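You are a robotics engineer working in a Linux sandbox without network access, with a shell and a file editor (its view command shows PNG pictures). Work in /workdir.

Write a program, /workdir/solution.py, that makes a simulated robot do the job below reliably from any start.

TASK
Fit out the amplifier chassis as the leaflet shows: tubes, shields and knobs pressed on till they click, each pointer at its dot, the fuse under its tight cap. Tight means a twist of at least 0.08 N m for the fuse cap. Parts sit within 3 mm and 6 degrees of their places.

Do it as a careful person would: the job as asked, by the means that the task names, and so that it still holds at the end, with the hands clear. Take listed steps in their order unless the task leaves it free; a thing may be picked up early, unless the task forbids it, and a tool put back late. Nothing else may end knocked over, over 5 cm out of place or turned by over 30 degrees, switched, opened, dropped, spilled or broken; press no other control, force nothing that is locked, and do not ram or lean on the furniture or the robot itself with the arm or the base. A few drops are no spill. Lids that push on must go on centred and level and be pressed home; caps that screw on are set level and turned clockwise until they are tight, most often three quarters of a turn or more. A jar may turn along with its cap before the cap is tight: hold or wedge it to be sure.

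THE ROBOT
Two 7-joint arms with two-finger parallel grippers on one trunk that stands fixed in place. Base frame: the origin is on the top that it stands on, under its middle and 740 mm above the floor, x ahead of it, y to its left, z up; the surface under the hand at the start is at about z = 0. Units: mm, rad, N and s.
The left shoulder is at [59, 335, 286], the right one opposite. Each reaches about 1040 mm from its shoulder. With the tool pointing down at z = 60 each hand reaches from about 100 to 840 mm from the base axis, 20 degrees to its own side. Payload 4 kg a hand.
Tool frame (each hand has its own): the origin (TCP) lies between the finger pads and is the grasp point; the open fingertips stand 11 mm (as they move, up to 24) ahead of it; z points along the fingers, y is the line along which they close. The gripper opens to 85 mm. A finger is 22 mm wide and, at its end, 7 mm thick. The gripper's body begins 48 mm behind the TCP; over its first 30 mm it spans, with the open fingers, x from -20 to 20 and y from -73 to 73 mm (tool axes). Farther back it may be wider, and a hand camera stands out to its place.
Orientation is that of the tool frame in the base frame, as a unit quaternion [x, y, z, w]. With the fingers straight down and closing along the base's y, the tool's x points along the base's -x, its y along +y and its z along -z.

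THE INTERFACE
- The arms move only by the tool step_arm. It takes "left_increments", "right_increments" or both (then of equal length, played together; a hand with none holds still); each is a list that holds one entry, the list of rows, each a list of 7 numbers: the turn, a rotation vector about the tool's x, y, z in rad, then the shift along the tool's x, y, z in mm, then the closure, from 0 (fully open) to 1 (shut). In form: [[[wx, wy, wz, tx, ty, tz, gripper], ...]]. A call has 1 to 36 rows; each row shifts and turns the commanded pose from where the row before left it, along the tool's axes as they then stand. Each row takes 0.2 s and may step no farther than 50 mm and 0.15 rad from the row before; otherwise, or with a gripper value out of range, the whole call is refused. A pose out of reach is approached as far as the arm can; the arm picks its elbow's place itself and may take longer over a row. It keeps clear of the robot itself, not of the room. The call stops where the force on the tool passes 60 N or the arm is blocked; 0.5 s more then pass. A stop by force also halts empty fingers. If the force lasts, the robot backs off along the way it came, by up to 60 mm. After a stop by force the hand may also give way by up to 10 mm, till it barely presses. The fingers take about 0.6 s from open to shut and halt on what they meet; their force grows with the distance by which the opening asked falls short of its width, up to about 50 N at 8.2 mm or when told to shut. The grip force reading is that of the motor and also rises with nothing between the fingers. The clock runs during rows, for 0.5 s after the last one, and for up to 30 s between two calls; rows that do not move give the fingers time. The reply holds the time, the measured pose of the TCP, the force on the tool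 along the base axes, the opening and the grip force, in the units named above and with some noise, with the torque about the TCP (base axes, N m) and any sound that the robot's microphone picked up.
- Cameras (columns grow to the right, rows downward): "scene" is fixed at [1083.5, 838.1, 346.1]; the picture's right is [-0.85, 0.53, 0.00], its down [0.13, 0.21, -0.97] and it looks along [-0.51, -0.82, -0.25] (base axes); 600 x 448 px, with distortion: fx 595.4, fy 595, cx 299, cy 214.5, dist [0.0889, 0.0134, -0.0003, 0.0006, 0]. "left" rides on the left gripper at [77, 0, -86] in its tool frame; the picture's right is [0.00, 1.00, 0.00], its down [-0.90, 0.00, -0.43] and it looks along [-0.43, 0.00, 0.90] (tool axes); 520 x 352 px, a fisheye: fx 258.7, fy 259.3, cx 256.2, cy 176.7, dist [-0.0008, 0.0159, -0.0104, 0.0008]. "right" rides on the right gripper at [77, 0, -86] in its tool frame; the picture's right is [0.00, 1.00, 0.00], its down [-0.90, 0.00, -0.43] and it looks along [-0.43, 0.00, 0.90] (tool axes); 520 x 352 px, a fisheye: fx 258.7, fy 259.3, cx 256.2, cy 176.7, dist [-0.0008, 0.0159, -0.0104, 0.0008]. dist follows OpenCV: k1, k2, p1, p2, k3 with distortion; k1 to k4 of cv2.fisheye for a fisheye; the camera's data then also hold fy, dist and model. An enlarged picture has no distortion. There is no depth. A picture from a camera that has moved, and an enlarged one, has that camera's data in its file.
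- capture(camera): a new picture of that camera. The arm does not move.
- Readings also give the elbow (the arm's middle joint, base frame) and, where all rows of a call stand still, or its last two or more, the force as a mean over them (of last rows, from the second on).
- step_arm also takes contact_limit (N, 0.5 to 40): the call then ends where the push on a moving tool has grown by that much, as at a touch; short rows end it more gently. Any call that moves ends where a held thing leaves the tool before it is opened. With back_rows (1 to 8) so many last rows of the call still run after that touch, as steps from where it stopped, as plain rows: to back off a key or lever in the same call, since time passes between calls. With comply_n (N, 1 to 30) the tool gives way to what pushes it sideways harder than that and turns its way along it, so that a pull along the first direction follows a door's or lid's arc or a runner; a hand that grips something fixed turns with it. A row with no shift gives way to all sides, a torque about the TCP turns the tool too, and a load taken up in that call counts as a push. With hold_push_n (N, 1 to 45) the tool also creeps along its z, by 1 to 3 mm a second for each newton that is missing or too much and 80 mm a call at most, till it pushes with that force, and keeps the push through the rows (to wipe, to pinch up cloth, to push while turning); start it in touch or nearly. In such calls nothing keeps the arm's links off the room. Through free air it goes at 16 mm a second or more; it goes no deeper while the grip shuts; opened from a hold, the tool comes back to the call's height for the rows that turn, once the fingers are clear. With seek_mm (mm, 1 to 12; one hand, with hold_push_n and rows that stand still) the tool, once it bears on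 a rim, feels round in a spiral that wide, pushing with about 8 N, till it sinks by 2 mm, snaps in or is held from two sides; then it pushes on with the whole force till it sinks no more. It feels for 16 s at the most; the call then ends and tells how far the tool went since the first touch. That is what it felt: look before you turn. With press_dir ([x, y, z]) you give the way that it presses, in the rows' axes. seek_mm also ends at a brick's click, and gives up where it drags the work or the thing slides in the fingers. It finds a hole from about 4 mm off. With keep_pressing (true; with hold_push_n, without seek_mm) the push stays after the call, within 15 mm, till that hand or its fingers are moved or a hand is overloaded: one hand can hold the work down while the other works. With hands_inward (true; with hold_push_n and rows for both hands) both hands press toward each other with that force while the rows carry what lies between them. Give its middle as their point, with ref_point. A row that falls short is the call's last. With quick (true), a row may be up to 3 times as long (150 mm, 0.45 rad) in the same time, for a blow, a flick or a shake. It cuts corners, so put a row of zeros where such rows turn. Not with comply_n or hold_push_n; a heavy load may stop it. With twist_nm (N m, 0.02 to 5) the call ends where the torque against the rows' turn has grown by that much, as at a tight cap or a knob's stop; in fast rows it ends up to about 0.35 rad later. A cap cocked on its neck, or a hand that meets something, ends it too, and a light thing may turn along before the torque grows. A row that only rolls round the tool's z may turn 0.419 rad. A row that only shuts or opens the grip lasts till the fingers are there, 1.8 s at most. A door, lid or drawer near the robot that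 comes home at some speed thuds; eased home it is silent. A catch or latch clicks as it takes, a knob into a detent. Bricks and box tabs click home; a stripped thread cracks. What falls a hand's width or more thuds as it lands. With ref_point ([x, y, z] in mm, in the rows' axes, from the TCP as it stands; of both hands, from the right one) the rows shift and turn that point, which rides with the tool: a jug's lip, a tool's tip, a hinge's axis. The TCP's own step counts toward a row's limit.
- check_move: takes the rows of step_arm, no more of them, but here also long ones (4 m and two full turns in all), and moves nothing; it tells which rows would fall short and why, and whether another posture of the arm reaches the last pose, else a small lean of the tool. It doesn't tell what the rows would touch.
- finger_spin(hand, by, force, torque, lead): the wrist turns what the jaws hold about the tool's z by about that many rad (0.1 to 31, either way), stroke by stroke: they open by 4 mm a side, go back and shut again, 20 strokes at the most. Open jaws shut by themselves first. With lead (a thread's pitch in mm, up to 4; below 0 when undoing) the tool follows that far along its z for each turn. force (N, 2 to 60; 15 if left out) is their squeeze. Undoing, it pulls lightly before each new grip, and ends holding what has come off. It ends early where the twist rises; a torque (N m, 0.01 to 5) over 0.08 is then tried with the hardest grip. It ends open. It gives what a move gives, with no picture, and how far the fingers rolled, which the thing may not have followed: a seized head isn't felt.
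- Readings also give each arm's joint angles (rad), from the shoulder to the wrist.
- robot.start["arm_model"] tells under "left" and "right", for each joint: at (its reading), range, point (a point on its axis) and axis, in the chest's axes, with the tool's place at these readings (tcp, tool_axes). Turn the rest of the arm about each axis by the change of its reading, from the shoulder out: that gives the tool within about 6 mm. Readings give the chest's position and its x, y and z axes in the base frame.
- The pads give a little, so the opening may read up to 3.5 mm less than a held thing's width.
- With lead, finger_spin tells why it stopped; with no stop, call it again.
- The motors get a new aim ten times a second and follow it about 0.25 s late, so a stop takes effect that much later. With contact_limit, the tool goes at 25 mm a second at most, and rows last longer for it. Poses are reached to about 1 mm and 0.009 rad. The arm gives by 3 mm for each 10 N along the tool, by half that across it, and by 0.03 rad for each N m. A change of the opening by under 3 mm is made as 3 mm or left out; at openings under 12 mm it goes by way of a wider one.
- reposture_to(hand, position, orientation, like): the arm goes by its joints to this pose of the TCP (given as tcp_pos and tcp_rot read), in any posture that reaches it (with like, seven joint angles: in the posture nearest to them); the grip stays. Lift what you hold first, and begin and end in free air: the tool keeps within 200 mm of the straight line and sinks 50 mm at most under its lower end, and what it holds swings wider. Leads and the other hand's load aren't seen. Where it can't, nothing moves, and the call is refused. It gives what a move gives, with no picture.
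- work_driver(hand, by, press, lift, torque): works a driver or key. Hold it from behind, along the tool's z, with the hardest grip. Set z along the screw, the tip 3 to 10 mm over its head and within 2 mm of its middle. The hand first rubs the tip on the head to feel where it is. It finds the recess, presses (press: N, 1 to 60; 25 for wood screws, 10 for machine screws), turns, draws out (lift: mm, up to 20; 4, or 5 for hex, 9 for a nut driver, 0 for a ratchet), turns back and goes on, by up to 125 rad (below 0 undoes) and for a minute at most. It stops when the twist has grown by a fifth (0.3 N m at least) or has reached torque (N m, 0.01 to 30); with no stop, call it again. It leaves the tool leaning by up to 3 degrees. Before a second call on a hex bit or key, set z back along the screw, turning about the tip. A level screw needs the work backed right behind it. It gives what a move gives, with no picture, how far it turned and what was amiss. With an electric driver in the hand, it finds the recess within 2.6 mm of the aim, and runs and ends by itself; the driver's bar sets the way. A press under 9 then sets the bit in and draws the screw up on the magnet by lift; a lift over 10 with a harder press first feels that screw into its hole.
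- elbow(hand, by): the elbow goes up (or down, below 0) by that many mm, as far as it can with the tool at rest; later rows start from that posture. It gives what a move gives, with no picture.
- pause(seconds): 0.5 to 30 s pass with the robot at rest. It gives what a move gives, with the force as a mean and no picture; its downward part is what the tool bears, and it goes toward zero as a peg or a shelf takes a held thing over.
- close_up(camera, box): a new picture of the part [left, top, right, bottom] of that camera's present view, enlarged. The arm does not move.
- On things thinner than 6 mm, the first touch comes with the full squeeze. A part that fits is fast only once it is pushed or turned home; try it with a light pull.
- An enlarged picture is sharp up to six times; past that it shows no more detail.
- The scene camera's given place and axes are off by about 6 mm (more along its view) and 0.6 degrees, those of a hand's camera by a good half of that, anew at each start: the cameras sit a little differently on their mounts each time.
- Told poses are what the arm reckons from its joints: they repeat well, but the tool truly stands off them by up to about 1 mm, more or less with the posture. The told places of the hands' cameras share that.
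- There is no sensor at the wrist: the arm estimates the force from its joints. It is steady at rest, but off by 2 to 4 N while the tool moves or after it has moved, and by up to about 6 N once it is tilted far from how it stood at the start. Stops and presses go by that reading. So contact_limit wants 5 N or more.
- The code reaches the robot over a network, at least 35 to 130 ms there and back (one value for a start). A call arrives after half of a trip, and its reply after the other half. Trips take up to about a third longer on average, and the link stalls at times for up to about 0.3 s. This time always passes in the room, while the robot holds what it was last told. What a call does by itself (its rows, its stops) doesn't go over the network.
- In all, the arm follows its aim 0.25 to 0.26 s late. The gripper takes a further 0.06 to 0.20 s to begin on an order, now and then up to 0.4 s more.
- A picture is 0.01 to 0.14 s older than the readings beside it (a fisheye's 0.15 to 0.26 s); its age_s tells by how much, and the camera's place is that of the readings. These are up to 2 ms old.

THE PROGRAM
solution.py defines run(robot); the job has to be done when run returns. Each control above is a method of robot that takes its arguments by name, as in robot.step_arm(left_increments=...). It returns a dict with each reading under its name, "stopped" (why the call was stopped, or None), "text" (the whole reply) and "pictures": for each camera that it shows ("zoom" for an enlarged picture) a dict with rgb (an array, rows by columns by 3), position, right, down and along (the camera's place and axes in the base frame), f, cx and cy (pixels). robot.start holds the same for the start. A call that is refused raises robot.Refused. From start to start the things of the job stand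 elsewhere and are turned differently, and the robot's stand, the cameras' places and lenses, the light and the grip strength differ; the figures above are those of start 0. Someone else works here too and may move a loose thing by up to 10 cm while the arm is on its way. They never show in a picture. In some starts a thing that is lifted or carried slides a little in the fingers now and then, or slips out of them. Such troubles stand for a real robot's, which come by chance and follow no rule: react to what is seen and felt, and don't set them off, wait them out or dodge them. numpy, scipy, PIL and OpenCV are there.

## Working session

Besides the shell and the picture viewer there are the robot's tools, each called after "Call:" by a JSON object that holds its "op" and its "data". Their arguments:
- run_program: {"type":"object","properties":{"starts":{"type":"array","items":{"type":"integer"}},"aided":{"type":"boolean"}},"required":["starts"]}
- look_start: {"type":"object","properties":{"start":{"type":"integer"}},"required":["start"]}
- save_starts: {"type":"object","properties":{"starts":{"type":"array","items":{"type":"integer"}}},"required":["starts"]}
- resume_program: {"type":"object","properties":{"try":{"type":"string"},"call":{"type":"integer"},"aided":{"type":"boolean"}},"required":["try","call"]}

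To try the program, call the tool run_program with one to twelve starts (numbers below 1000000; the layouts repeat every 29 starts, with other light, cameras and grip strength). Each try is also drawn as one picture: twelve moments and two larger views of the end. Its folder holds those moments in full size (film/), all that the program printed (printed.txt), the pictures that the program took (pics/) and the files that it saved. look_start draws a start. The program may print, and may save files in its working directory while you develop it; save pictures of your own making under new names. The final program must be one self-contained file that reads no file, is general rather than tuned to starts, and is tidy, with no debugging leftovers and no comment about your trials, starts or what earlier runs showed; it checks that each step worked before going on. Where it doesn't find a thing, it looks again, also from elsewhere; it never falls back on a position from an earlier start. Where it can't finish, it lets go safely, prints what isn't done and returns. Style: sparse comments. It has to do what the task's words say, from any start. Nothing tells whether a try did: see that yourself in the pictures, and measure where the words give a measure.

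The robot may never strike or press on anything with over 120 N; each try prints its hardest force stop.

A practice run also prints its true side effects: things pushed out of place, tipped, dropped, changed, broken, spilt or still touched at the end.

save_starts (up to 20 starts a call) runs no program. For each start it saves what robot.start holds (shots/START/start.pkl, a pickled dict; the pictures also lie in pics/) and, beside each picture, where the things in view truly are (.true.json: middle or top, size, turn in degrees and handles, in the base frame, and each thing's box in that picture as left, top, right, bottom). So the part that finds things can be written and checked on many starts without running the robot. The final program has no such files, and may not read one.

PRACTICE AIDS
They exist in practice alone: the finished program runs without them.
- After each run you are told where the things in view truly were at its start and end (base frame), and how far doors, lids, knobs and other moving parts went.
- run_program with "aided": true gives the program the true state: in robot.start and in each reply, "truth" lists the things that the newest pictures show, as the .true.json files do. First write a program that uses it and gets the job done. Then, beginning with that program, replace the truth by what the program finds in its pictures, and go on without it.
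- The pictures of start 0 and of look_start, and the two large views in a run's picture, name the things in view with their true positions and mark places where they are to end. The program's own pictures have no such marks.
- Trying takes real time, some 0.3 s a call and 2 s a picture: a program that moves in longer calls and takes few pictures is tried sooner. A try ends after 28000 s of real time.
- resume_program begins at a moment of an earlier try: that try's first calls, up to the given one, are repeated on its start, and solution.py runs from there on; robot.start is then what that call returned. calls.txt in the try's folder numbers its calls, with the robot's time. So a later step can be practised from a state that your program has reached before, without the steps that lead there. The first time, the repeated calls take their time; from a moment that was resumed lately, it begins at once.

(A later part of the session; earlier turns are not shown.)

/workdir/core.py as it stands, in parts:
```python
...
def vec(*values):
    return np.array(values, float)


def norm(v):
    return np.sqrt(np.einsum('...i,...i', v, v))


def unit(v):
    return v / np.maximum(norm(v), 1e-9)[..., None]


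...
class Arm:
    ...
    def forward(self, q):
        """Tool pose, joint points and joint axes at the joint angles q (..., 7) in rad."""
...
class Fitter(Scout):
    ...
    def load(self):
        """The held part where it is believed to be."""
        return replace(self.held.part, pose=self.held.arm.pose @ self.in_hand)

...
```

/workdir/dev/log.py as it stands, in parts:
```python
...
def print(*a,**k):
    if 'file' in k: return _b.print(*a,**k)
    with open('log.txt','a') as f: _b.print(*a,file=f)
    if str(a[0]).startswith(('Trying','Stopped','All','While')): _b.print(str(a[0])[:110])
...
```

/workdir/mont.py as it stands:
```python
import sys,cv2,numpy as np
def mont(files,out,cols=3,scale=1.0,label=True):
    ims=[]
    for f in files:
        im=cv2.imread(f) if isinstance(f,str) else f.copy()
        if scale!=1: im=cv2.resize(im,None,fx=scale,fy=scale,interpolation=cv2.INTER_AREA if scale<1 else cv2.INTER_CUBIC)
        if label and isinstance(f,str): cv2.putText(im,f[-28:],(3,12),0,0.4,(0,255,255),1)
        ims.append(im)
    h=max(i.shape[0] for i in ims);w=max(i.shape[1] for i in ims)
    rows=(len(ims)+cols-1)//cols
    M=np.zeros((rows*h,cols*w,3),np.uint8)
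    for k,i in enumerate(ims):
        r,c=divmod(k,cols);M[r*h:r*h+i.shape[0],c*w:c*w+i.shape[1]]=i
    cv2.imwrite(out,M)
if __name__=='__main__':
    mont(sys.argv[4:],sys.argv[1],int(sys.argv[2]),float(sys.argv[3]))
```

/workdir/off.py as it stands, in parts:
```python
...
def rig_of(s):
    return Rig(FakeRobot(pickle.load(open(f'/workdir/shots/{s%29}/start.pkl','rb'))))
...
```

```bash
cd /workdir && export OMP_NUM_THREADS=1 OPENBLAS_NUM_THREADS=1; cat runs/042_start294/moves.txt | cut -c1-220 | head -8; cat > t60.py <<'E'
from off import *
import re,ast
rig=rig_of(0)
seen=set()
for f in sorted(glob.glob('runs/0[234]*/log.txt')):
    for l in open(f):
        if 'REFUSED' in l:
            m=re.findall(r'\[(.*?)\]',l)
            if len(m)<3: continue
            p=np.array(m[0].split(),float);b=np.array(m[1].split(),float);a=np.array(m[2].split(','),float)
            arm=min(rig.arms,key=lambda A:norm(A.forward(b)[0].p-p))
            key=tuple(np.r_[a,b].round(1))
            if key in seen: continue
            seen.add(key)
            T,pts,_=arm.forward(np.linspace(a,b,41));d=unit(T.p[-1]-T.p[0]);r=T.p-T.p[0]
            s=(r@d).clip(0,norm(r[-1]))
            print(f[5:17],arm.side[0],'dq',(b-a).round(1),'bulge',round(norm(r-s[:,None]*d).max()),'sink',round(T.p[[0,-1],2].min()-T.p[:,2].min()),'len',round(norm(r[-1])),'from',T.p[0].round(),'to',p,'q6',a[5].round(1),b[5].round(1),'q7',a[6].round(1),b[6].round(1))
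E
python3 t60.py
```

```text
1 repo l 333.2 [561.1, 80.0, 418.9] e [0.3, -0.2, -0.1] F [-0.7, -1.2, -2.7] Mz -0.16 gap 28.5 q [0.2, 0.6, -0.0, 0.7, -0.5, 1.8, -1.5] ('dq', 0.04) 
2 repo l 347.7 [390.4, 321.1, 76.4] e [0.1, -0.2, 0.0] F [1.3, -3.8, -2.1] Mz -0.22 gap 28.5 q [-1.1, 1.0, -0.5, 2.0, -0.6, 0.9, 2.7] ('dq', 0.04) 
3 repo l 356.8 [502.9, 124.0, 147.0] e [-57.6, 43.5, -272.2] F [0.3, 3.6, 1.2] Mz -0.21 gap 28.5 q [0.2, 0.4, -0.1, 2.0, -0.3, 0.4, 0.5] ('dq', 2.02) ['stops so far: 1, the hardest at 67 N', 'stopped (left hand): the for
4 repo l 364.8 [559.6, 80.2, 418.9] e [-0.5, 0.2, 0.4] F [0.2, -0.3, -3.4] Mz -0.08 gap 28.5 q [0.2, 0.7, 0.0, 0.7, -0.5, 1.8, -1.5] ('dq', 0.01) ['stops so far: 1, the hardest at 67 N']
5 repo l 368.2 [559.5, 80.0, 418.6] e [-0.1, 0.2, -0.4] F [1.3, -1.4, -2.1] Mz -0.03 gap 28.5 q [0.2, 0.6, 0.0, 0.7, -0.5, 1.8, -1.5] ('dq', 0.01) ['stops so far: 1, the hardest at 67 N']
6 repo l 382.2 [390.3, 321.4, 76.5] e [0.0, 0.1, 0.1] F [-0.8, -2.7, -5.1] Mz -0.31 gap 28.5 q [-1.1, 1.0, -0.5, 2.0, -0.6, 0.9, 2.7] ('dq', 0.04) ['stops so far: 1, the hardest at 67 N']
7 repo l 396.4 [555.0, 76.0, 418.6] e [-0.4, -0.4, -0.1] F [2.8, -0.9, -4.8] Mz -0.07 gap 28.5 q [0.2, 0.6, -0.0, 0.7, -0.5, 1.8, -1.5] ('dq', 0.02) ['stops so far: 1, the hardest at 67 N']
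8 repo l 410.7 [390.0, 321.0, 76.6] e [-0.3, -0.3, 0.2] F [-1.2, -2.5, -3.6] Mz -0.31 gap 28.5 q [-1.1, 1.0, -0.5, 2.0, -0.6, 0.9, 2.7] ('dq', 0.03) ['stops so far: 1, the hardest at 67 N']
028_start0/l r dq [ 0.5 -0.1 -0.1 -0.5  0.1  0.3  3.7] bulge 43 sink 0 len 419 from [ 602. -331.   77.] to [586.  29. 289.] q6 1.4 1.7 q7 -2.4 1.3
028_start0/l l dq [-0.7 -0.5 -0.   0.2  0.2  0.9 -2.7] bulge 49 sink 0 len 474 from [ 584. -330.   77.] to [595.  90. 301.] q6 0.6 1.5 q7 1.4 -1.3
028_start0/l l dq [ 0.6  0.1  0.  -0.9  0.2  0.6 -3.6] bulge 46 sink 0 len 369 from [609. 399.  79.] to [656.  62. 227.] q6 1.1 1.6 q7 2.3 -1.3
028_start1/l l dq [ 1.   0.6 -0.1 -0.6 -0.3 -0.1  3. ] bulge 119 sink 0 len 680 from [103. 749. 426.] to [642. 419. 173.] q6 1.9 1.7 q7 -2.0 1.0
028_start2/l l dq [-0.4 -0.2  0.1 -0.5  0.8  1.  -3.4] bulge 60 sink 0 len 366 from [ 558. -252.   77.] to [619.  43. 289.] q6 0.6 1.6 q7 2.1 -1.4
028_start2/l l dq [-0.5 -0.5  0.  -0.3  0.8  0.8 -3.7] bulge 69 sink 0 len 448 from [ 560. -238.   77.] to [603. 103. 360.] q6 0.6 1.4 q7 2.1 -1.5
028_start2/l l dq [-0.3  0.1  0.  -0.4 -1.   1.2  0.1] bulge 108 sink 0 len 493 from [ 563. -270.  214.] to [866. 111. 182.] q6 -0.6 0.6 q7 -1.1 -1.1
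028_start2/l l dq [-0.1  0.1  0.  -0.2 -0.5  0.6  0. ] bulge 31 sink 0 len 303 from [ 563. -270.  214.] to [ 823. -102.  239.] q6 -0.6 -0.0 q7 -1.1 -1.1
028_start4/l r dq [-0.4 -0.2 -0.  -0.4  0.3  1.2 -1.5] bulge 50 sink 0 len 222 from [449. 368. 157.] to [531. 367. 364.] q6 -0.6 0.6 q7 0.8 -0.7
028_start4/l r dq [-0.2 -0.1  0.  -0.2  0.6  0.6 -1.2] bulge 29 sink 0 len 122 from [495. 418. 258.] to [531. 367. 364.] q6 0.0 0.6 q7 0.5 -0.7
028_start5/l r dq [ 0.7 -0.2 -0.1  0.1 -0.1  0.2  3.1] bulge 45 sink 0 len 481 from [ 772. -395.   78.] to [586.  29. 200.] q6 1.3 1.5 q7 -1.9 1.2
028_start5/l l dq [ 0.3  0.3 -0.  -0.2 -1.3  1.2  0.1] bulge 90 sink 0 len 255 from [590. 374. 426.] to [800. 521. 432.] q6 -1.1 0.1 q7 -1.5 -1.4
028_start5/l l dq [ 0.2  0.1 -0.  -0.1 -0.7  0.6  0. ] bulge 33 sink 0 len 108 from [763. 463. 515.] to [800. 521. 432.] q6 -0.5 0.1 q7 -1.4 -1.4
028_start5/l l dq [ 0.6  0.3  0.  -1.4  0.5  0.8 -3.9] bulge 61 sink 0 len 335 from [527. 335.  79.] to [657.  63. 227.] q6 0.8 1.6 q7 2.6 -1.3
029_start10/ l dq [-0.4 -0.1  0.  -0.5  1.   1.4  0.1] bulge 41 sink 0 len 182 from [ 301. -206.  216.] to [ 288. -365.  305.] q6 -1.0 0.4 q7 0.7 0.8
029_start10/ r dq [ 1.3 -0.1  0.   0.1  0.2 -0.4 -3.5] bulge 121 sink 0 len 773 from [ 595. -673.  215.] to [634. 100. 166.] q6 1.8 1.4 q7 2.0 -1.5
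029_start11/ r dq [ 0.5 -0.5 -0.1 -0.1 -0.1 -0.5  4.5] bulge 71 sink 0 len 580 from [ 613. -370.   76.] to [633. 128. 369.] q6 1.4 0.9 q7 -2.3 2.2
029_start12/ r dq [ 0.5 -0.4 -0.1  0.1 -0.2  0.2  3.3] bulge 34 sink 0 len 422 from [ 771. -415.   77.] to [643. -47. 240.] q6 1.3 1.5 q7 -2.0 1.4
029_start12/ r dq [ 0.2 -0.3 -0.  -0.7 -0.   0.4  4.1] bulge 43 sink 0 len 393 from [ 534. -207.   76.] to [578. -20. 419.] q6 1.3 1.7 q7 -2.5 1.6
029_start12/ l dq [-0.4 -0.7  0.1 -0.6  0.3  0.8 -3.7] bulge 90 sink 0 len 607 from [ 538. -173.   78.] to [548.  80. 624.] q6 0.8 1.6 q7 2.0 -1.7
029_start12/ r dq [ 0.2 -0.  -0.  -0.1 -0.3  0.   0.2] bulge 6 sink 0 len 173 from [376. 378.  76.] to [215. 431.  85.] q6 -0.6 -0.6 q7 0.4 0.6
029_start12/ r dq [ 0.1 -0.  -0.  -0.  -0.2  0.   0.1] bulge 1 sink 0 len 91 from [299. 409.  82.] to [215. 431.  85.] q6 -0.6 -0.6 q7 0.5 0.6
029_start12/ r dq [-0.5 -0.   0.  -0.3  0.5  0.9 -1.8] bulge 44 sink 0 len 220 from [322. 403. 216.] to [518. 386. 324.] q6 -0.6 0.3 q7 1.1 -0.7
029_start12/ r dq [-0.2 -0.   0.  -0.2  0.3  0.4 -0.9] bulge 10 sink 0 len 121 from [322. 403. 216.] to [417. 437. 281.] q6 -0.6 -0.1 q7 1.1 0.2
029_start3/l l dq [ 0.8 -0.9 -0.1  0.5  0.5 -0.  -2.6] bulge 59 sink 0 len 545 from [439. 821.  79.] to [551. 539. 532.] q6 1.7 1.7 q7 0.9 -1.7
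029_start4/l r dq [-0.4  0.4  0.1 -0.1  0.7  0.8 -1.8] bulge 54 sink 0 len 235 from [384. 250. 669.] to [561. 330. 533.] q6 -0.6 0.2 q7 1.8 0.1
029_start4/l r dq [-0.2  0.2  0.  -0.1  0.3  0.4 -0.9] bulge 12 sink 0 len 144 from [479. 313. 653.] to [561. 330. 533.] q6 -0.2 0.2 q7 0.9 0.1
029_start6/l l dq [ 0.   0.4  0.   0.7 -0.5 -0.8  1. ] bulge 56 sink 0 len 351 from [366. 656. 461.] to [366. 655. 110.] q6 1.5 0.7 q7 1.4 2.4
029_start6/l l dq [ 0.6  0.   0.  -0.4 -0.4  1.2  0.8] bulge 48 sink 9 len 128 from [622. 766.  76.] to [739. 719. 102.] q6 -0.7 0.5 q7 -0.6 0.2
029_start7/l l dq [ 0.4 -0.7  0.1 -0.7  0.1  0.3 -4.2] bulge 85 sink 0 len 581 from [590. 249.  77.] to [558.  62. 629.] q6 1.4 1.7 q7 2.4 -1.8
029_start7/l l dq [-0.5 -0.2  0.1 -0.6  1.   0.9 -3.8] bulge 67 sink 0 len 431 from [ 606. -215.   75.] to [691. 144. 297.] q6 0.7 1.6 q7 2.2 -1.5
029_start8/l l dq [ 0.7  0.5  0.1  0.4  0.4 -0.1 -2.3] bulge 70 sink 0 len 535 from [527. 624. 616.] to [592. 369. 149.] q6 1.8 1.6 q7 1.5 -0.8
030_start14/ l dq [-0.4  0.4  0.1 -0.3  0.7  1.1 -1.5] bulge 68 sink 0 len 192 from [499. -73. 641.] to [ 649. -169.  570.] q6 -0.7 0.4 q7 1.6 0.1
030_start14/ l dq [-0.2  0.2  0.1 -0.2  0.3  0.5 -0.8] bulge 12 sink 0 len 121 from [499. -73. 641.] to [ 585. -154.  665.] q6 -0.7 -0.1 q7 1.6 0.9
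030_start14/ l dq [-0.2  0.2  0.  -0.2  0.3  0.5 -0.7] bulge 15 sink 0 len 116 from [ 585. -155.  664.] to [ 649. -169.  570.] q6 -0.1 0.4 q7 0.8 0.1
030_start14/ l dq [-0.4  0.4  0.1 -0.1  0.7  0.6 -1.8] bulge 43 sink 0 len 255 from [468. -77. 638.] to [675. -76. 491.] q6 -0.6 0.0 q7 1.7 -0.1
030_start14/ l dq [-0.5  0.4  0.  -0.1  0.8  0.6 -1.9] bulge 49 sink 0 len 420 from [675. -76. 492.] to [694. 170. 150.] q6 0.0 0.7 q7 0.0 -1.9
030_start14/ l dq [ 0.3 -0.3  0.  -0.2 -0.3  0.3 -3.7] bulge 30 sink 0 len 372 from [666. 351.  78.] to [653. 142. 389.] q6 1.6 1.8 q7 2.2 -1.5
030_start14/ l dq [ 0.7 -0.2  0.  -0.6  0.6  0.  -4.3] bulge 27 sink 0 len 364 from [560. 460.  76.] to [697. 170. 239.] q6 0.9 0.9 q7 2.7 -1.6
030_start16/ l dq [-0.3  0.9 -0.1 -0.3  0.2  0.2 -2.7] bulge 49 sink 0 len 484 from [476. -14. 617.] to [655.  95. 181.] q6 1.1 1.3 q7 1.4 -1.2
030_start16/ r dq [-0.5 -0.2  0.  -0.4 -0.3  1.  -3. ] bulge 45 sink 0 len 442 from [549. 260.  80.] to [612.  20. 447.] q6 0.8 1.7 q7 1.3 -1.7
030_start17/ l dq [-0.5  0.4  0.1 -0.4  0.8  1.2 -1.5] bulge 60 sink 0 len 284 from [ 283. -192.  459.] to [ 521. -341.  503.] q6 -0.8 0.4 q7 1.8 0.3
030_start17/ l dq [-0.3  0.2  0.  -0.2  0.4  0.6 -0.7] bulge 22 sink 0 len 111 from [ 420. -319.  539.] to [ 521. -341.  503.] q6 -0.2 0.4 q7 1.0 0.3
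030_start18/ l dq [-0.2 -0.2 -0.   0.9  1.  -1.4 -0.7] bulge 117 sink 0 len 74 from [759. 231. 134.] to [709. 266.  88.] q6 1.1 -0.4 q7 0.0 -0.7
030_start20/ l dq [-0.6  0.   0.  -0.6  0.5  1.3 -1.3] bulge 68 sink 0 len 286 from [ 361. -170.  218.] to [ 497. -306.  432.] q6 -0.7 0.6 q7 1.0 -0.3
030_start20/ l dq [-0.3  0.   0.  -0.3  0.3  0.7 -0.7] bulge 21 sink 0 len 126 from [ 438. -312.  318.] to [ 497. -306.  432.] q6 -0.1 0.6 q7 0.5 -0.3
030_start20/ r dq [ 0.4  0.   0.  -0.4  0.1  0.5 -3.2] bulge 24 sink 0 len 322 from [ 812. -138.   80.] to [671. 136. 170.] q6 0.9 1.3 q7 1.7 -1.6
030_start20/ l dq [ 0.6  0.3  0.  -1.2  0.6  0.9 -3.6] bulge 70 sink 0 len 387 from [640. 425.  77.] to [673.  54. 197.] q6 0.7 1.6 q7 2.4 -1.3
030_start20/ l dq [ 0.4  0.5  0.1 -1.6  0.1  1.5 -3.5] bulge 120 sink 0 len 466 from [474. 411.  83.] to [671. 120. 389.] q6 0.3 1.8 q7 2.0 -1.4
031_start21/ l dq [-0.2 -0.   0.  -0.2 -1.   1.  -0.2] bulge 83 sink 0 len 416 from [ 565. -273.  214.] to [825.  57. 220.] q6 -0.6 0.4 q7 -1.1 -1.3
031_start21/ l dq [-0.2 -0.1 -0.   0.  -1.   0.6 -0.5] bulge 61 sink 0 len 355 from [ 557. -266.  216.] to [792.   5. 225.] q6 -0.6 -0.0 q7 -1.1 -1.6
031_start21/ l dq [ 0.6 -0.1  0.1 -0.4 -0.3 -0.  -4. ] bulge 51 sink 0 len 449 from [570. 382.  81.] to [678.  -8. 279.] q6 1.5 1.5 q7 2.5 -1.5
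031_start21/ l dq [ 0.9 -0.3  0.  -0.6  0.5 -0.2 -4.9] bulge 46 sink 0 len 401 from [484. 391.  73.] to [684. 104. 275.] q6 1.2 1.0 q7 2.8 -2.1
031_start22/ r dq [ 0.5 -0.  -0.  -0.5 -0.2  0.1  3.8] bulge 42 sink 0 len 446 from [ 635. -357.  127.] to [635.  75. 239.] q6 1.2 1.3 q7 -2.3 1.6
031_start22/ l dq [ 0.8 -0.3  0.  -0.5  0.8 -0.1 -4.6] bulge 21 sink 0 len 347 from [587. 454.  76.] to [700. 172. 240.] q6 0.9 0.8 q7 2.7 -1.9
031_start22/ l dq [ 0.8 -0.2 -0.  -0.8  0.7  0.1  1.8] bulge 36 sink 0 len 394 from [514. 454.  77.] to [696. 170. 275.] q6 0.9 1.0 q7 -0.3 1.4
031_start23/ l dq [-0.5 -0.2  0.1 -0.5  0.5  0.5 -3.6] bulge 40 sink 0 len 444 from [606. -52.  75.] to [700. 347. 239.] q6 1.1 1.6 q7 2.2 -1.3
031_start26/ l dq [-0.  -0.4 -0.  -1.2 -0.9  1.   4.3] bulge 84 sink 0 len 457 from [493. 635.  77.] to [510. 572. 530.] q6 0.9 1.9 q7 -2.7 1.6
031_start27/ l dq [ 0.6  0.1 -0.  -0.7 -0.4  1.   3. ] bulge 55 sink 0 len 444 from [538. 826.  78.] to [646. 415. 215.] q6 0.8 1.8 q7 -2.0 1.0
031_start27/ l dq [ 0.2  0.5  0.  -0.4  1.4  1.3 -0.2] bulge 151 sink 0 len 491 from [431. 696. 610.] to [839. 432. 552.] q6 -0.9 0.3 q7 1.7 1.4
031_start27/ l dq [ 0.1  0.2  0.  -0.2  0.6  0.6 -0.1] bulge 40 sink 0 len 286 from [693. 617. 708.] to [839. 432. 552.] q6 -0.3 0.3 q7 1.5 1.4
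032_start24/ l dq [ 0.  -0.1  0.  -0.3  1.1  0.2 -3.6] bulge 33 sink 0 len 123 from [743. 309.  75.] to [654. 394.  82.] q6 0.9 1.1 q7 2.4 -1.2
034_start23/ l dq [-0.4 -0.6  0.1 -0.3  0.5  0.7 -3.7] bulge 51 sink 0 len 486 from [614. -53.  76.] to [599. 288. 419.] q6 1.1 1.8 q7 2.2 -1.5
034_start23/ l dq [-0.6  0.1  0.  -0.4  0.4  0.3 -3.2] bulge 45 sink 0 len 489 from [630. -17. 276.] to [692. 467. 251.] q6 1.4 1.7 q7 1.9 -1.3
034_start23/ l dq [ 1.  -0.2  0.  -0.8  0.6  0.2 -4.4] bulge 53 sink 0 len 504 from [390. 781.  75.] to [749. 501. 290.] q6 1.3 1.5 q7 2.5 -1.9
034_start23/ l dq [ 0.8 -0.1  0.  -0.7  0.4  0.3 -3.9] bulge 44 sink 0 len 463 from [439. 811.  76.] to [744. 500. 235.] q6 1.2 1.5 q7 2.3 -1.6
034_start25/ l dq [-0.6 -0.3  0.  -0.3  0.8  1.  -3.3] bulge 66 sink 0 len 446 from [ 555. -308.   76.] to [625.  73. 301.] q6 0.5 1.5 q7 1.9 -1.4
034_start25/ l dq [-0.2 -0.  -0.   0.1 -1.2  0.6 -0.3] bulge 70 sink 0 len 355 from [ 576. -278.  273.] to [808.  -7. 263.] q6 -0.7 -0.0 q7 -1.4 -1.7
034_start25/ l dq [ 0.5 -0.6  0.1 -0.1 -0.3 -0.1 -4.2] bulge 57 sink 0 len 514 from [605. 328.  78.] to [574. -18. 459.] q6 1.8 1.7 q7 2.4 -1.7
034_start25/ r dq [ 1.1  0.5  0.  -0.5  0.4 -0.  -0.7] bulge 92 sink 0 len 615 from [ 578. -201.  405.] to [298. 341. 348.] q6 1.5 1.4 q7 -0.7 -1.4
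034_start25/ r dq [ 0.5  0.2 -0.  -0.2  0.2 -0.  -0.4] bulge 25 sink 0 len 346 from [530.  89. 382.] to [298. 341. 348.] q6 1.4 1.4 q7 -1.0 -1.4
034_start25/ r dq [ 0.3  0.1 -0.  -0.1  0.1  0.  -0.2] bulge 7 sink 0 len 183 from [437. 228. 367.] to [298. 341. 348.] q6 1.4 1.4 q7 -1.2 -1.4
034_start25/ r dq [ 1.1  0.5  0.  -0.4  0.4 -0.  -0.7] bulge 89 sink 0 len 608 from [ 577. -200.  407.] to [298. 341. 348.] q6 1.5 1.4 q7 -0.7 -1.4
034_start25/ r dq [ 0.5  0.2 -0.  -0.2  0.2 -0.  -0.4] bulge 24 sink 0 len 339 from [528.  90. 383.] to [298. 341. 348.] q6 1.4 1.4 q7 -1.0 -1.4
034_start25/ r dq [ 0.3  0.1 -0.  -0.1  0.1 -0.  -0.2] bulge 6 sink 0 len 174 from [435. 228. 367.] to [298. 341. 348.] q6 1.4 1.4 q7 -1.2 -1.4
034_start25/ r dq [ 0.5  0.2  0.  -0.2  0.2 -0.  -0.4] bulge 25 sink 0 len 343 from [529.  92. 382.] to [298. 341. 348.] q6 1.5 1.4 q7 -1.0 -1.4
034_start25/ r dq [ 1.1  0.5  0.  -0.4  0.4 -0.  -0.8] bulge 89 sink 0 len 608 from [ 577. -201.  405.] to [298. 341. 348.] q6 1.4 1.4 q7 -0.6 -1.4
034_start25/ r dq [ 1.1  0.5  0.  -0.4  0.4 -0.  -0.7] bulge 91 sink 0 len 614 from [ 578. -201.  405.] to [298. 341. 348.] q6 1.4 1.4 q7 -0.7 -1.4
034_start25/ r dq [ 1.1  0.5 -0.  -0.4  0.4 -0.  -0.8] bulge 88 sink 0 len 602 from [ 571. -202.  404.] to [293. 333. 348.] q6 1.4 1.4 q7 -0.7 -1.4
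034_start25/ r dq [ 0.5  0.2 -0.  -0.2  0.2 -0.  -0.4] bulge 24 sink 0 len 333 from [520.  85. 380.] to [293. 333. 348.] q6 1.4 1.4 q7 -1.0 -1.4
034_start25/ r dq [ 1.   0.5 -0.  -0.4  0.4 -0.  -0.8] bulge 89 sink 0 len 609 from [ 577. -200.  408.] to [299. 341. 348.] q6 1.4 1.4 q7 -0.6 -1.4
034_start25/ r dq [ 1.1  0.5 -0.  -0.4  0.4 -0.  -0.8] bulge 90 sink 0 len 613 from [ 578. -201.  405.] to [298. 341. 348.] q6 1.4 1.4 q7 -0.6 -1.4
038_start294 l dq [ 0.7 -0.4  0.  -0.2  0.6 -0.2 -4.4] bulge 19 sink 0 len 327 from [639. 418.  74.] to [697. 168. 275.] q6 1.2 1.1 q7 2.5 -2.0
038_start297 r dq [ 0.6 -0.6  0.  -0.7 -0.3  0.6 -3.2] bulge 106 sink 0 len 662 from [ 606. -276.   83.] to [414.  47. 631.] q6 1.2 1.8 q7 0.7 -2.5
038_start297 l dq [ 0.2  0.8 -0.   0.2 -0.4 -0.6  3.5] bulge 56 sink 0 len 506 from [506. 189. 595.] to [688.  26. 149.] q6 1.8 1.2 q7 -1.5 2.0
038_start297 l dq [-0.2  0.   0.  -0.3 -1.1  1.1 -0.2] bulge 95 sink 0 len 455 from [ 604. -212.  216.] to [881. 151. 232.] q6 -0.7 0.4 q7 -1.1 -1.3
038_start297 l dq [-0.2  0.  -0.  -0.1 -1.1  0.8 -0.3] bulge 81 sink 0 len 408 from [ 599. -202.  275.] to [871. 103. 278.] q6 -0.8 0.0 q7 -1.3 -1.7
038_start297 l dq [-0.2 -0.2  0.  -0.1 -0.9  0.8 -0.7] bulge 62 sink 0 len 407 from [ 598. -258.   74.] to [858.  35. 177.] q6 -0.7 0.2 q7 -0.8 -1.5
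038_start297 l dq [ 0.7 -0.1 -0.  -1.   0.8  0.2  1.7] bulge 35 sink 0 len 390 from [538. 435.  77.] to [743. 173. 275.] q6 0.9 1.1 q7 -0.4 1.4
038_start315 l dq [-0.6 -0.4 -0.  -0.1  0.8  0.8 -3.4] bulge 60 sink 0 len 444 from [ 555. -307.   78.] to [624.  76. 301.] q6 0.5 1.4 q7 1.9 -1.5
038_start315 l dq [-0.2 -0.  -0.   0.1 -1.2  0.7 -0.3] bulge 72 sink 0 len 363 from [ 576. -279.  276.] to [816.  -4. 277.] q6 -0.7 0.0 q7 -1.4 -1.7
```

```bash
cd /workdir && export OMP_NUM_THREADS=1 OPENBLAS_NUM_THREADS=1; cat > t61.py <<'E'
from off import *
import re,ast
rig=rig_of(0)
def ang(a,b): return np.degrees(np.arccos(np.clip((a*b).sum(-1),-1,1)))
def feats(arm,a,b):
    T,pts,_=arm.forward(np.linspace(a,b,41));g=T.R[:,2]
    arc=unit(np.linspace(g[0],g[-1],41))
    w=Rotation.from_matrix(T.R[0].T@T.R[-1]).as_rotvec();S=T.R[0]@Rotation.from_rotvec(np.linspace(0,1,41)[:,None]*w).as_matrix()
    dev=np.degrees(Rotation.from_matrix(np.swapaxes(S,1,2)@T.R).magnitude())
    tilt=ang(g,vec(0,0,-1))
    return dict(arc=ang(g[:,None],arc).min(1).max(),ends=np.minimum(ang(g,g[0]),ang(g,g[-1])).max(),over=max(ang(g,g[0]).max(),0)-ang(g[0],g[-1]),both=np.maximum(ang(g,g[0]),ang(g,g[-1])).max()-ang(g[0],g[-1]),slerp=dev.max(),span=ang(g[0],g[-1]),tilt=tilt.max()-tilt[[0,-1]].max(),d7=abs(b-a)[6]*57)
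R=[];seen=set()
for f in sorted(glob.glob('runs/0[234]*/log.txt')):
    for l in open(f):
        if 'REFUSED' in l:
            m=re.findall(r'\[(.*?)\]',l)
            if len(m)<3: continue
            p=np.array(m[0].split(),float);b=np.array(m[1].split(),float);a=np.array(m[2].split(','),float)
            arm=min(rig.arms,key=lambda A:norm(A.forward(b)[0].p-p));key=tuple(np.r_[a,b].round(1))
            if key in seen or min(a[5],b[5])<0.15 or '034_start25' in f and arm.side=='right': continue
            seen.add(key);R.append(feats(arm,a,b))
A={0:[],1:[]}
for f in glob.glob('runs/0[23]*_start*/moves.txt'):
    last={}
    for l in open(f):
        m=re.match(r'(\d+) (\w+) (\w) ([\d.]+) (\[.*?\]) e .* gap ([\d.]+) q (\[.*?\])',l)
        if not m: continue
        k,h,gap=m[2],m[3],float(m[6]);q=np.array(ast.literal_eval(m[7]))
        if k=='repo' and h in last and 'stopped' not in l and np.abs(q-last[h]).max()>1: A[int(gap<30.5 and gap>20 or 5<gap<7)].append(feats(rig.arms[h=='r'],last[h],q))
        last[h]=q
print(len(R),len(A[0]),len(A[1]))
for k in R[0]:
    print(k,'refused',np.sort([r[k] for r in R]).round()[:14],'| empty pct',np.percentile([r[k] for r in A[0]],[50,90,97,100]).round(),'loaded',np.percentile([r[k] for r in A[1]],[50,70,80,90,97,100]).round())
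pickle.dump((R,A),open('/tmp/RA.pkl','wb'))
E
python3 t61.py
```

```text
45 2217 1087
arc refused [ 8. 21. 27. 32. 36. 39. 40. 41. 43. 45. 45. 45. 45. 45.] | empty pct [ 8. 18. 30. 64.] loaded [ 9. 12. 15. 22. 39. 77.]
ends refused [ 8. 21. 52. 52. 55. 57. 57. 58. 58. 59. 59. 59. 59. 60.] | empty pct [14. 28. 42. 64.] loaded [17. 25. 31. 45. 56. 77.]
over refused [0. 0. 0. 0. 0. 0. 0. 0. 0. 0. 0. 0. 0. 0.] | empty pct [ 0.  2.  6. 59.] loaded [ 0.  0.  1.  3.  9. 63.]
both refused [0. 0. 0. 0. 0. 0. 0. 0. 0. 0. 0. 0. 0. 0.] | empty pct [ 0.  3.  7. 59.] loaded [ 0.  0.  2.  3.  9. 77.]
slerp refused [ 4.  6.  8.  9. 11. 12. 13. 13. 14. 15. 16. 17. 18. 18.] | empty pct [  8.  21. 179. 180.] loaded [ 10.  13.  16.  22.  33. 180.]
span refused [ 0. 20. 84. 88. 88. 89. 89. 90. 90. 90. 90. 90. 90. 90.] | empty pct [23. 45. 67. 98.] loaded [ 28.  40.  58.  84.  93. 109.]
tilt refused [0. 0. 0. 0. 0. 0. 0. 0. 0. 0. 0. 0. 0. 0.] | empty pct [ 0.  0.  1. 17.] loaded [ 0.  0.  0.  0.  2. 14.]
d7 refused [ 56.  99. 102. 131. 149. 153. 155. 171. 172. 172. 176. 183. 183. 185.] | empty pct [ 80. 137. 160. 296.] loaded [ 91. 108. 120. 142. 188. 296.]
```

```bash
cd /workdir && export OMP_NUM_THREADS=1 OPENBLAS_NUM_THREADS=1; cat > t62.py <<'E'
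from off import *
import re,ast
exec(open('t61.py').read().split('R=[];seen')[0].split('import re,ast')[1])
rows=[]
for f in glob.glob('runs/0[23]*_start*/moves.txt'):
    last={};pn=pk=pt=None
    for l in open(f):
        m=re.match(r'(\d+) (\w+) (\w) ([\d.]+) (\[.*?\]) e .* gap ([\d.]+) q (\[.*?\])',l)
        if not m: continue
        n,k,h,t,gap=int(m[1]),m[2],m[3],float(m[4]),float(m[6]);q=np.array(ast.literal_eval(m[7]))
        if k=='repo' and pk=='repo' and pn==n-1 and h in last and 'stopped' not in l:
            arm=rig.arms[h=='r'];T=arm.forward(np.linspace(last[h],q,11))[0]
            rows.append((t-pt,np.abs(q-last[h]).max(),norm(np.diff(T.p,axis=0)).max()*10,f[5:17],n,last[h],q,gap,h,T.p[0],T.p[-1]))
        last[h]=q;pn,pk,pt=n,k,t
X=np.array([r[:3] for r in rows])
from scipy.optimize import least_squares
fit=least_squares(lambda v:v[0]+np.maximum(X[:,1]/v[1],X[:,2]/v[2])-X[:,0],[.85,.35,250],loss='cauchy',f_scale=.2);print(len(X),fit.x)
res=-fit.fun;print(np.percentile(res,[1,10,50,90,97,99]).round(2))
for i in np.argsort(-res)[:32]:
    r=rows[i];F=feats(rig.arms[r[8]=='r'],r[5],r[6]);print(r[3],r[4],r[8],f'+{res[i]:.1f} of {r[0]:.1f} gap {r[7]:.0f} dq',*(r[6]-r[5]).round(1),'| q6',r[5][5],r[6][5],'q4',r[5][3],r[6][3],'z',r[9][2].round(),r[10][2].round(),'arc/ends',round(F['arc']),round(F['ends']))
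E
python3 t62.py
```

```text
2600 [  0.74   0.35 287.  ]
[-0.39 -0.19 -0.    0.26  0.68  1.13]
038_start297 385 l +2.0 of 3.9 gap 21 dq -0.1 0.0 -0.0 0.0 -0.4 0.4 -0.3 | q6 -0.4 0.0 q4 1.3 1.3 z 314.0 264.0 arc/ends 2 14
025_start9/m 489 l +1.7 of 8.8 gap 29 dq -1.3 0.5 -1.5 0.6 -2.2 0.5 2.2 | q6 -0.9 -0.4 q4 1.6 2.2 z 455.0 53.0 arc/ends 13 13
031_start25/ 439 r +1.6 of 7.0 gap 32 dq -1.1 0.6 -0.0 0.4 -0.9 0.1 1.6 | q6 1.7 1.8 q4 0.5 0.9 z 664.0 102.0 arc/ends 45 60
025_start9/m 146 l +1.6 of 6.7 gap 28 dq -1.2 0.1 -0.0 0.0 -0.9 0.8 -1.5 | q6 0.9 1.7 q4 1.3 1.3 z 181.0 320.0 arc/ends 27 49
031_start25/ 636 r +1.5 of 6.9 gap 32 dq -1.1 0.6 -0.0 0.3 -0.9 0.0 1.6 | q6 1.8 1.8 q4 0.6 0.9 z 620.0 102.0 arc/ends 42 58
029_start11/ 114 l +1.5 of 11.5 gap 28 dq -0.3 -0.9 0.1 0.0 1.6 0.9 -3.2 | q6 0.9 1.8 q4 0.9 0.9 z 129.0 607.0 arc/ends 28 29
027_start3/m 140 l +1.5 of 5.7 gap 29 dq -1.0 0.2 -0.1 0.3 -1.2 0.0 1.0 | q6 1.7 1.7 q4 0.7 1.0 z 425.0 132.0 arc/ends 22 49
031_start25/ 512 r +1.4 of 7.1 gap 32 dq -1.1 0.5 -0.1 0.3 -0.8 0.1 1.7 | q6 1.8 1.9 q4 0.6 0.9 z 610.0 168.0 arc/ends 43 57
031_start25/ 823 r +1.4 of 7.1 gap 32 dq -1.0 0.7 -0.1 0.1 -0.9 0.1 1.7 | q6 1.8 1.9 q4 0.6 0.7 z 633.0 93.0 arc/ends 46 61
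031_start25/ 572 r +1.4 of 6.8 gap 32 dq -1.1 0.1 0.0 0.4 -0.7 0.1 1.6 | q6 1.8 1.9 q4 0.4 0.8 z 410.0 180.0 arc/ends 29 46
031_start25/ 364 r +1.4 of 6.8 gap 32 dq -1.0 0.7 -0.0 0.1 -0.9 0.1 1.6 | q6 1.8 1.9 q4 0.6 0.7 z 620.0 93.0 arc/ends 41 57
028_start4/m 345 r +1.4 of 3.9 gap 28 dq -0.3 0.0 0.0 -0.2 -0.2 0.6 -0.3 | q6 -0.6 0.0 q4 1.4 1.2 z 215.0 233.0 arc/ends 1 21
025_start9/m 361 l +1.4 of 3.3 gap 30 dq 0.0 0.1 -0.2 -0.2 -0.4 0.4 -0.1 | q6 -0.4 0.0 q4 2.1 1.9 z 178.0 170.0 arc/ends 2 3
031_start25/ 772 r +1.4 of 7.3 gap 32 dq -1.0 0.7 0.0 0.1 -0.9 0.1 1.8 | q6 1.8 1.9 q4 0.6 0.7 z 620.0 93.0 arc/ends 47 60
031_start25/ 313 r +1.3 of 7.0 gap 32 dq -1.0 0.7 -0.1 0.0 -0.8 0.1 1.7 | q6 1.8 1.9 q4 0.6 0.6 z 610.0 106.0 arc/ends 40 55
031_start25/ 200 r +1.3 of 7.5 gap 32 dq 1.1 0.3 -0.0 -0.2 1.0 -0.3 -1.9 | q6 1.9 1.6 q4 0.9 0.7 z 261.0 244.0 arc/ends 34 52
031_start25/ 388 r +1.3 of 7.5 gap 32 dq 1.1 0.3 -0.0 -0.2 0.8 -0.3 -1.9 | q6 1.9 1.6 q4 0.9 0.7 z 262.0 220.0 arc/ends 30 48
038_start297 640 l +1.3 of 4.6 gap 30 dq -0.2 -0.1 0.0 -0.2 -0.8 0.9 -0.7 | q6 0.1 1.0 q4 1.2 1.0 z 208.0 236.0 arc/ends 11 36
031_start25/ 702 r +1.3 of 7.2 gap 32 dq -1.1 0.6 -0.1 0.3 -0.8 0.0 1.8 | q6 1.8 1.8 q4 0.6 0.9 z 610.0 102.0 arc/ends 46 59
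031_start25/ 597 r +1.2 of 6.9 gap 32 dq 1.1 -0.3 0.1 -0.3 0.8 -0.1 -1.7 | q6 1.9 1.8 q4 0.9 0.6 z 168.0 507.0 arc/ends 39 56
031_start25/ 1011 r +1.2 of 6.9 gap 32 dq -1.0 0.8 0.0 0.1 -0.9 0.2 1.7 | q6 1.7 1.9 q4 0.7 0.8 z 650.0 84.0 arc/ends 49 63
031_start25/ 466 r +1.2 of 6.9 gap 33 dq 1.1 -0.5 0.0 -0.3 0.9 -0.1 -1.7 | q6 1.9 1.8 q4 0.9 0.6 z 168.0 620.0 arc/ends 44 59
031_start25/ 536 r +1.2 of 6.9 gap 32 dq 1.1 -0.5 0.0 -0.3 0.9 -0.1 -1.7 | q6 1.9 1.8 q4 0.9 0.6 z 168.0 620.0 arc/ends 44 59
034_start25/ 347 l +1.2 of 3.4 gap 21 dq -0.1 0.0 0.1 0.1 -0.3 0.3 -0.5 | q6 -0.3 -0.0 q4 1.3 1.4 z 308.0 211.0 arc/ends 2 16
031_start25/ 937 r +1.2 of 7.1 gap 32 dq -1.0 0.7 -0.1 0.1 -0.9 0.1 1.8 | q6 1.7 1.8 q4 0.7 0.8 z 660.0 114.0 arc/ends 46 60
031_start25/ 885 r +1.1 of 6.8 gap 32 dq -1.0 0.1 -0.1 0.3 -0.9 0.1 1.7 | q6 1.8 1.9 q4 0.6 0.9 z 532.0 262.0 arc/ends 35 52
038_start315 358 l +1.1 of 3.6 gap 21 dq -0.1 0.0 0.1 0.0 -0.6 0.3 -0.3 | q6 -0.3 -0.0 q4 1.3 1.3 z 308.0 264.0 arc/ends 3 18
026_start9/m 778 l +1.1 of 11.7 gap 22 dq 0.7 0.4 0.0 0.1 0.9 -0.1 -3.4 | q6 1.8 1.7 q4 0.5 0.6 z 450.0 161.0 arc/ends 31 31
031_start25/ 846 r +1.1 of 7.6 gap 33 dq 1.0 0.3 0.0 -0.2 0.8 -0.3 -2.0 | q6 1.9 1.6 q4 0.9 0.7 z 262.0 220.0 arc/ends 32 49
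031_start25/ 660 r +1.1 of 7.6 gap 32 dq 1.1 0.3 0.0 -0.2 0.8 -0.3 -2.0 | q6 1.9 1.6 q4 0.9 0.7 z 262.0 220.0 arc/ends 32 49
031_start25/ 909 r +1.1 of 7.6 gap 32 dq 1.0 0.3 0.0 -0.2 0.8 -0.3 -2.0 | q6 1.9 1.6 q4 0.9 0.7 z 262.0 220.0 arc/ends 32 49
030_start17/ 668 l +1.1 of 4.7 gap 29 dq 0.3 -0.2 0.0 -0.2 -1.0 0.8 -0.7 | q6 -0.0 0.8 q4 1.7 1.5 z 79.0 207.0 arc/ends 11 32
```

```bash
cd /workdir && export OMP_NUM_THREADS=1 OPENBLAS_NUM_THREADS=1; python3 - <<'E'
s=open('t62.py').read()
s=s.replace("f[5:17],n,last[h],q,gap,h,T.p[0],T.p[-1]))","f[5:17],n,last[h],q,gap,h,T.p[0],T.p[-1],np.r_[norm(np.diff(T.p,axis=0)),Rotation.from_matrix(np.swapaxes(T.R[:-1],1,2)@T.R[1:]).magnitude()]))")
s=s.split("from scipy.optimize")[0]+'''
from scipy.optimize import least_squares
W=np.array([r[11] for r in rows])
fit=least_squares(lambda v:v[0]+np.maximum(np.maximum(X[:,1:2]/10/v[1],W[:,:10]/v[2]),W[:,10:]/v[3]).sum(1)-X[:,0],[.85,.35,250,.5],loss='cauchy',f_scale=.2);print(len(X),fit.x)
res=-fit.fun;print(np.percentile(res,[1,10,50,90,97,99]).round(2))
FF=[feats(rig.arms[r[8]=='r'],r[5],r[6]) for r in rows]
ld=np.array([r[7]<33.5 for r in rows]);en=np.array([f['ends'] for f in FF]);d7=np.array([f['d7'] for f in FF])
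for nm,m in (('loaded ends>50',ld&(en>50)),('loaded 35-50',ld&(en>35)&(en<=50)),('loaded<35',ld&(en<=35)),('empty>35',~ld&(en>35)),('empty d7>130',~ld&(d7>130)),('loaded d7>130',ld&(d7>130))): print(nm,m.sum(),np.percentile(res[m],[10,50,75,90,100]).round(2))
for i in np.argsort(-res)[:22]:
    r=rows[i];F=FF[i];print(r[3],r[4],r[8],f'+{res[i]:.1f} of {r[0]:.1f} gap {r[7]:.0f} dq',*(r[6]-r[5]).round(1),'| q6',r[5][5],r[6][5],'z',r[9][2].round(),r[10][2].round(),'arc/ends',round(F['arc']),round(F['ends']))
'''
open('t63.py','w').write(s)
E
python3 t63.py; grep -h "held thing left\|passed its limit" runs/0[234]*/moves.txt | grep -c repo; grep -h "passed its limit" runs/042*/moves.txt | cut -c200-500
```

```text
2600 [  0.73   0.35 278.     0.65]
[-0.39 -0.19 -0.    0.27  0.68  1.13]
loaded ends>50 18 [0.16 1.25 1.41 1.47 1.63]
loaded 35-50 58 [-0.12  0.22  0.66  1.08  1.49]
loaded<35 1277 [-0.2   0.01  0.14  0.27  1.81]
empty>35 21 [-0.41 -0.05  0.1   0.13  0.26]
empty d7>130 28 [-0.1  -0.04  0.07  0.14  0.26]
loaded d7>130 27 [-0.13  0.04  0.14  0.26  1.5 ]
038_start297 385 l +1.8 of 3.9 gap 21 dq -0.1 0.0 -0.0 0.0 -0.4 0.4 -0.3 | q6 -0.4 0.0 z 314.0 264.0 arc/ends 2 14
025_start9/m 489 l +1.7 of 8.8 gap 29 dq -1.3 0.5 -1.5 0.6 -2.2 0.5 2.2 | q6 -0.9 -0.4 z 455.0 53.0 arc/ends 13 13
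031_start25/ 439 r +1.6 of 7.0 gap 32 dq -1.1 0.6 -0.0 0.4 -0.9 0.1 1.6 | q6 1.7 1.8 z 664.0 102.0 arc/ends 45 60
031_start25/ 636 r +1.5 of 6.9 gap 32 dq -1.1 0.6 -0.0 0.3 -0.9 0.0 1.6 | q6 1.8 1.8 z 620.0 102.0 arc/ends 42 58
029_start11/ 114 l +1.5 of 11.5 gap 28 dq -0.3 -0.9 0.1 0.0 1.6 0.9 -3.2 | q6 0.9 1.8 z 129.0 607.0 arc/ends 28 29
027_start3/m 140 l +1.5 of 5.7 gap 29 dq -1.0 0.2 -0.1 0.3 -1.2 0.0 1.0 | q6 1.7 1.7 z 425.0 132.0 arc/ends 22 49
031_start25/ 512 r +1.4 of 7.1 gap 32 dq -1.1 0.5 -0.1 0.3 -0.8 0.1 1.7 | q6 1.8 1.9 z 610.0 168.0 arc/ends 43 57
031_start25/ 823 r +1.4 of 7.1 gap 32 dq -1.0 0.7 -0.1 0.1 -0.9 0.1 1.7 | q6 1.8 1.9 z 633.0 93.0 arc/ends 46 61
031_start25/ 572 r +1.4 of 6.8 gap 32 dq -1.1 0.1 0.0 0.4 -0.7 0.1 1.6 | q6 1.8 1.9 z 410.0 180.0 arc/ends 29 46
031_start25/ 364 r +1.4 of 6.8 gap 32 dq -1.0 0.7 -0.0 0.1 -0.9 0.1 1.6 | q6 1.8 1.9 z 620.0 93.0 arc/ends 41 57
028_start4/m 345 r +1.4 of 3.9 gap 28 dq -0.3 0.0 0.0 -0.2 -0.2 0.6 -0.3 | q6 -0.6 0.0 z 215.0 233.0 arc/ends 1 21
025_start9/m 361 l +1.4 of 3.3 gap 30 dq 0.0 0.1 -0.2 -0.2 -0.4 0.4 -0.1 | q6 -0.4 0.0 z 178.0 170.0 arc/ends 2 3
031_start25/ 772 r +1.4 of 7.3 gap 32 dq -1.0 0.7 0.0 0.1 -0.9 0.1 1.8 | q6 1.8 1.9 z 620.0 93.0 arc/ends 47 60
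031_start25/ 313 r +1.3 of 7.0 gap 32 dq -1.0 0.7 -0.1 0.0 -0.8 0.1 1.7 | q6 1.8 1.9 z 610.0 106.0 arc/ends 40 55
025_start9/m 146 l +1.3 of 6.7 gap 28 dq -1.2 0.1 -0.0 0.0 -0.9 0.8 -1.5 | q6 0.9 1.7 z 181.0 320.0 arc/ends 27 49
031_start25/ 388 r +1.3 of 7.5 gap 32 dq 1.1 0.3 -0.0 -0.2 0.8 -0.3 -1.9 | q6 1.9 1.6 z 262.0 220.0 arc/ends 30 48
031_start25/ 200 r +1.3 of 7.5 gap 32 dq 1.1 0.3 -0.0 -0.2 1.0 -0.3 -1.9 | q6 1.9 1.6 z 261.0 244.0 arc/ends 34 52
031_start25/ 702 r +1.3 of 7.2 gap 32 dq -1.1 0.6 -0.1 0.3 -0.8 0.0 1.8 | q6 1.8 1.8 z 610.0 102.0 arc/ends 46 59
031_start25/ 597 r +1.2 of 6.9 gap 32 dq 1.1 -0.3 0.1 -0.3 0.8 -0.1 -1.7 | q6 1.9 1.8 z 168.0 507.0 arc/ends 39 56
031_start25/ 1011 r +1.2 of 6.9 gap 32 dq -1.0 0.8 0.0 0.1 -0.9 0.2 1.7 | q6 1.7 1.9 z 650.0 84.0 arc/ends 49 63
031_start25/ 466 r +1.2 of 6.9 gap 33 dq 1.1 -0.5 0.0 -0.3 0.9 -0.1 -1.7 | q6 1.9 1.8 z 168.0 620.0 arc/ends 44 59
031_start25/ 536 r +1.2 of 6.9 gap 32 dq 1.1 -0.5 0.0 -0.3 0.9 -0.1 -1.7 | q6 1.9 1.8 z 168.0 620.0 arc/ends 44 59
15
 (left hand): the force on the tool passed its limit at 67 N (the readings are from after the stop); the commanded pose is now the measured one']
```

```bash
cd /workdir && export OMP_NUM_THREADS=1 OPENBLAS_NUM_THREADS=1; cat >> t63.py <<'E'
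print('-----')
R,A=pickle.load(open('/tmp/RA.pkl','rb'))
ims=[]
for kx,ky in (('span','arc'),('span','ends'),('span','slerp')):
    im=np.full((460,520,3),255,'u1');P=lambda f:(int(10+f[kx]*4.5),int(450-min(f[ky],85)*5))
    for g in range(0,120,10): cv2.line(im,(int(10+g*4.5),0),(int(10+g*4.5),460),(225,225,225));cv2.line(im,(0,450-g*5),(520,450-g*5),(225,225,225))
    for f,r,l,row in zip(FF,res,ld,rows):
        if l and min(row[5][5],row[6][5])>0.3: cv2.circle(im,P(f),2+int(r>0.65),(0,0,255) if r>0.65 else (0,160,255) if r>.4 else (200,120,0),-1)
    for f in R: cv2.drawMarker(im,P(f),(0,0,0),cv2.MARKER_TILTED_CROSS,6)
    cv2.putText(im,ky+' vs '+kx,(10,20),0,.6,(0,0,0));ims.append(im)
mont(ims,'v/m.png',3,1)
E
python3 t63.py | tail -1
```

```text
-----
```

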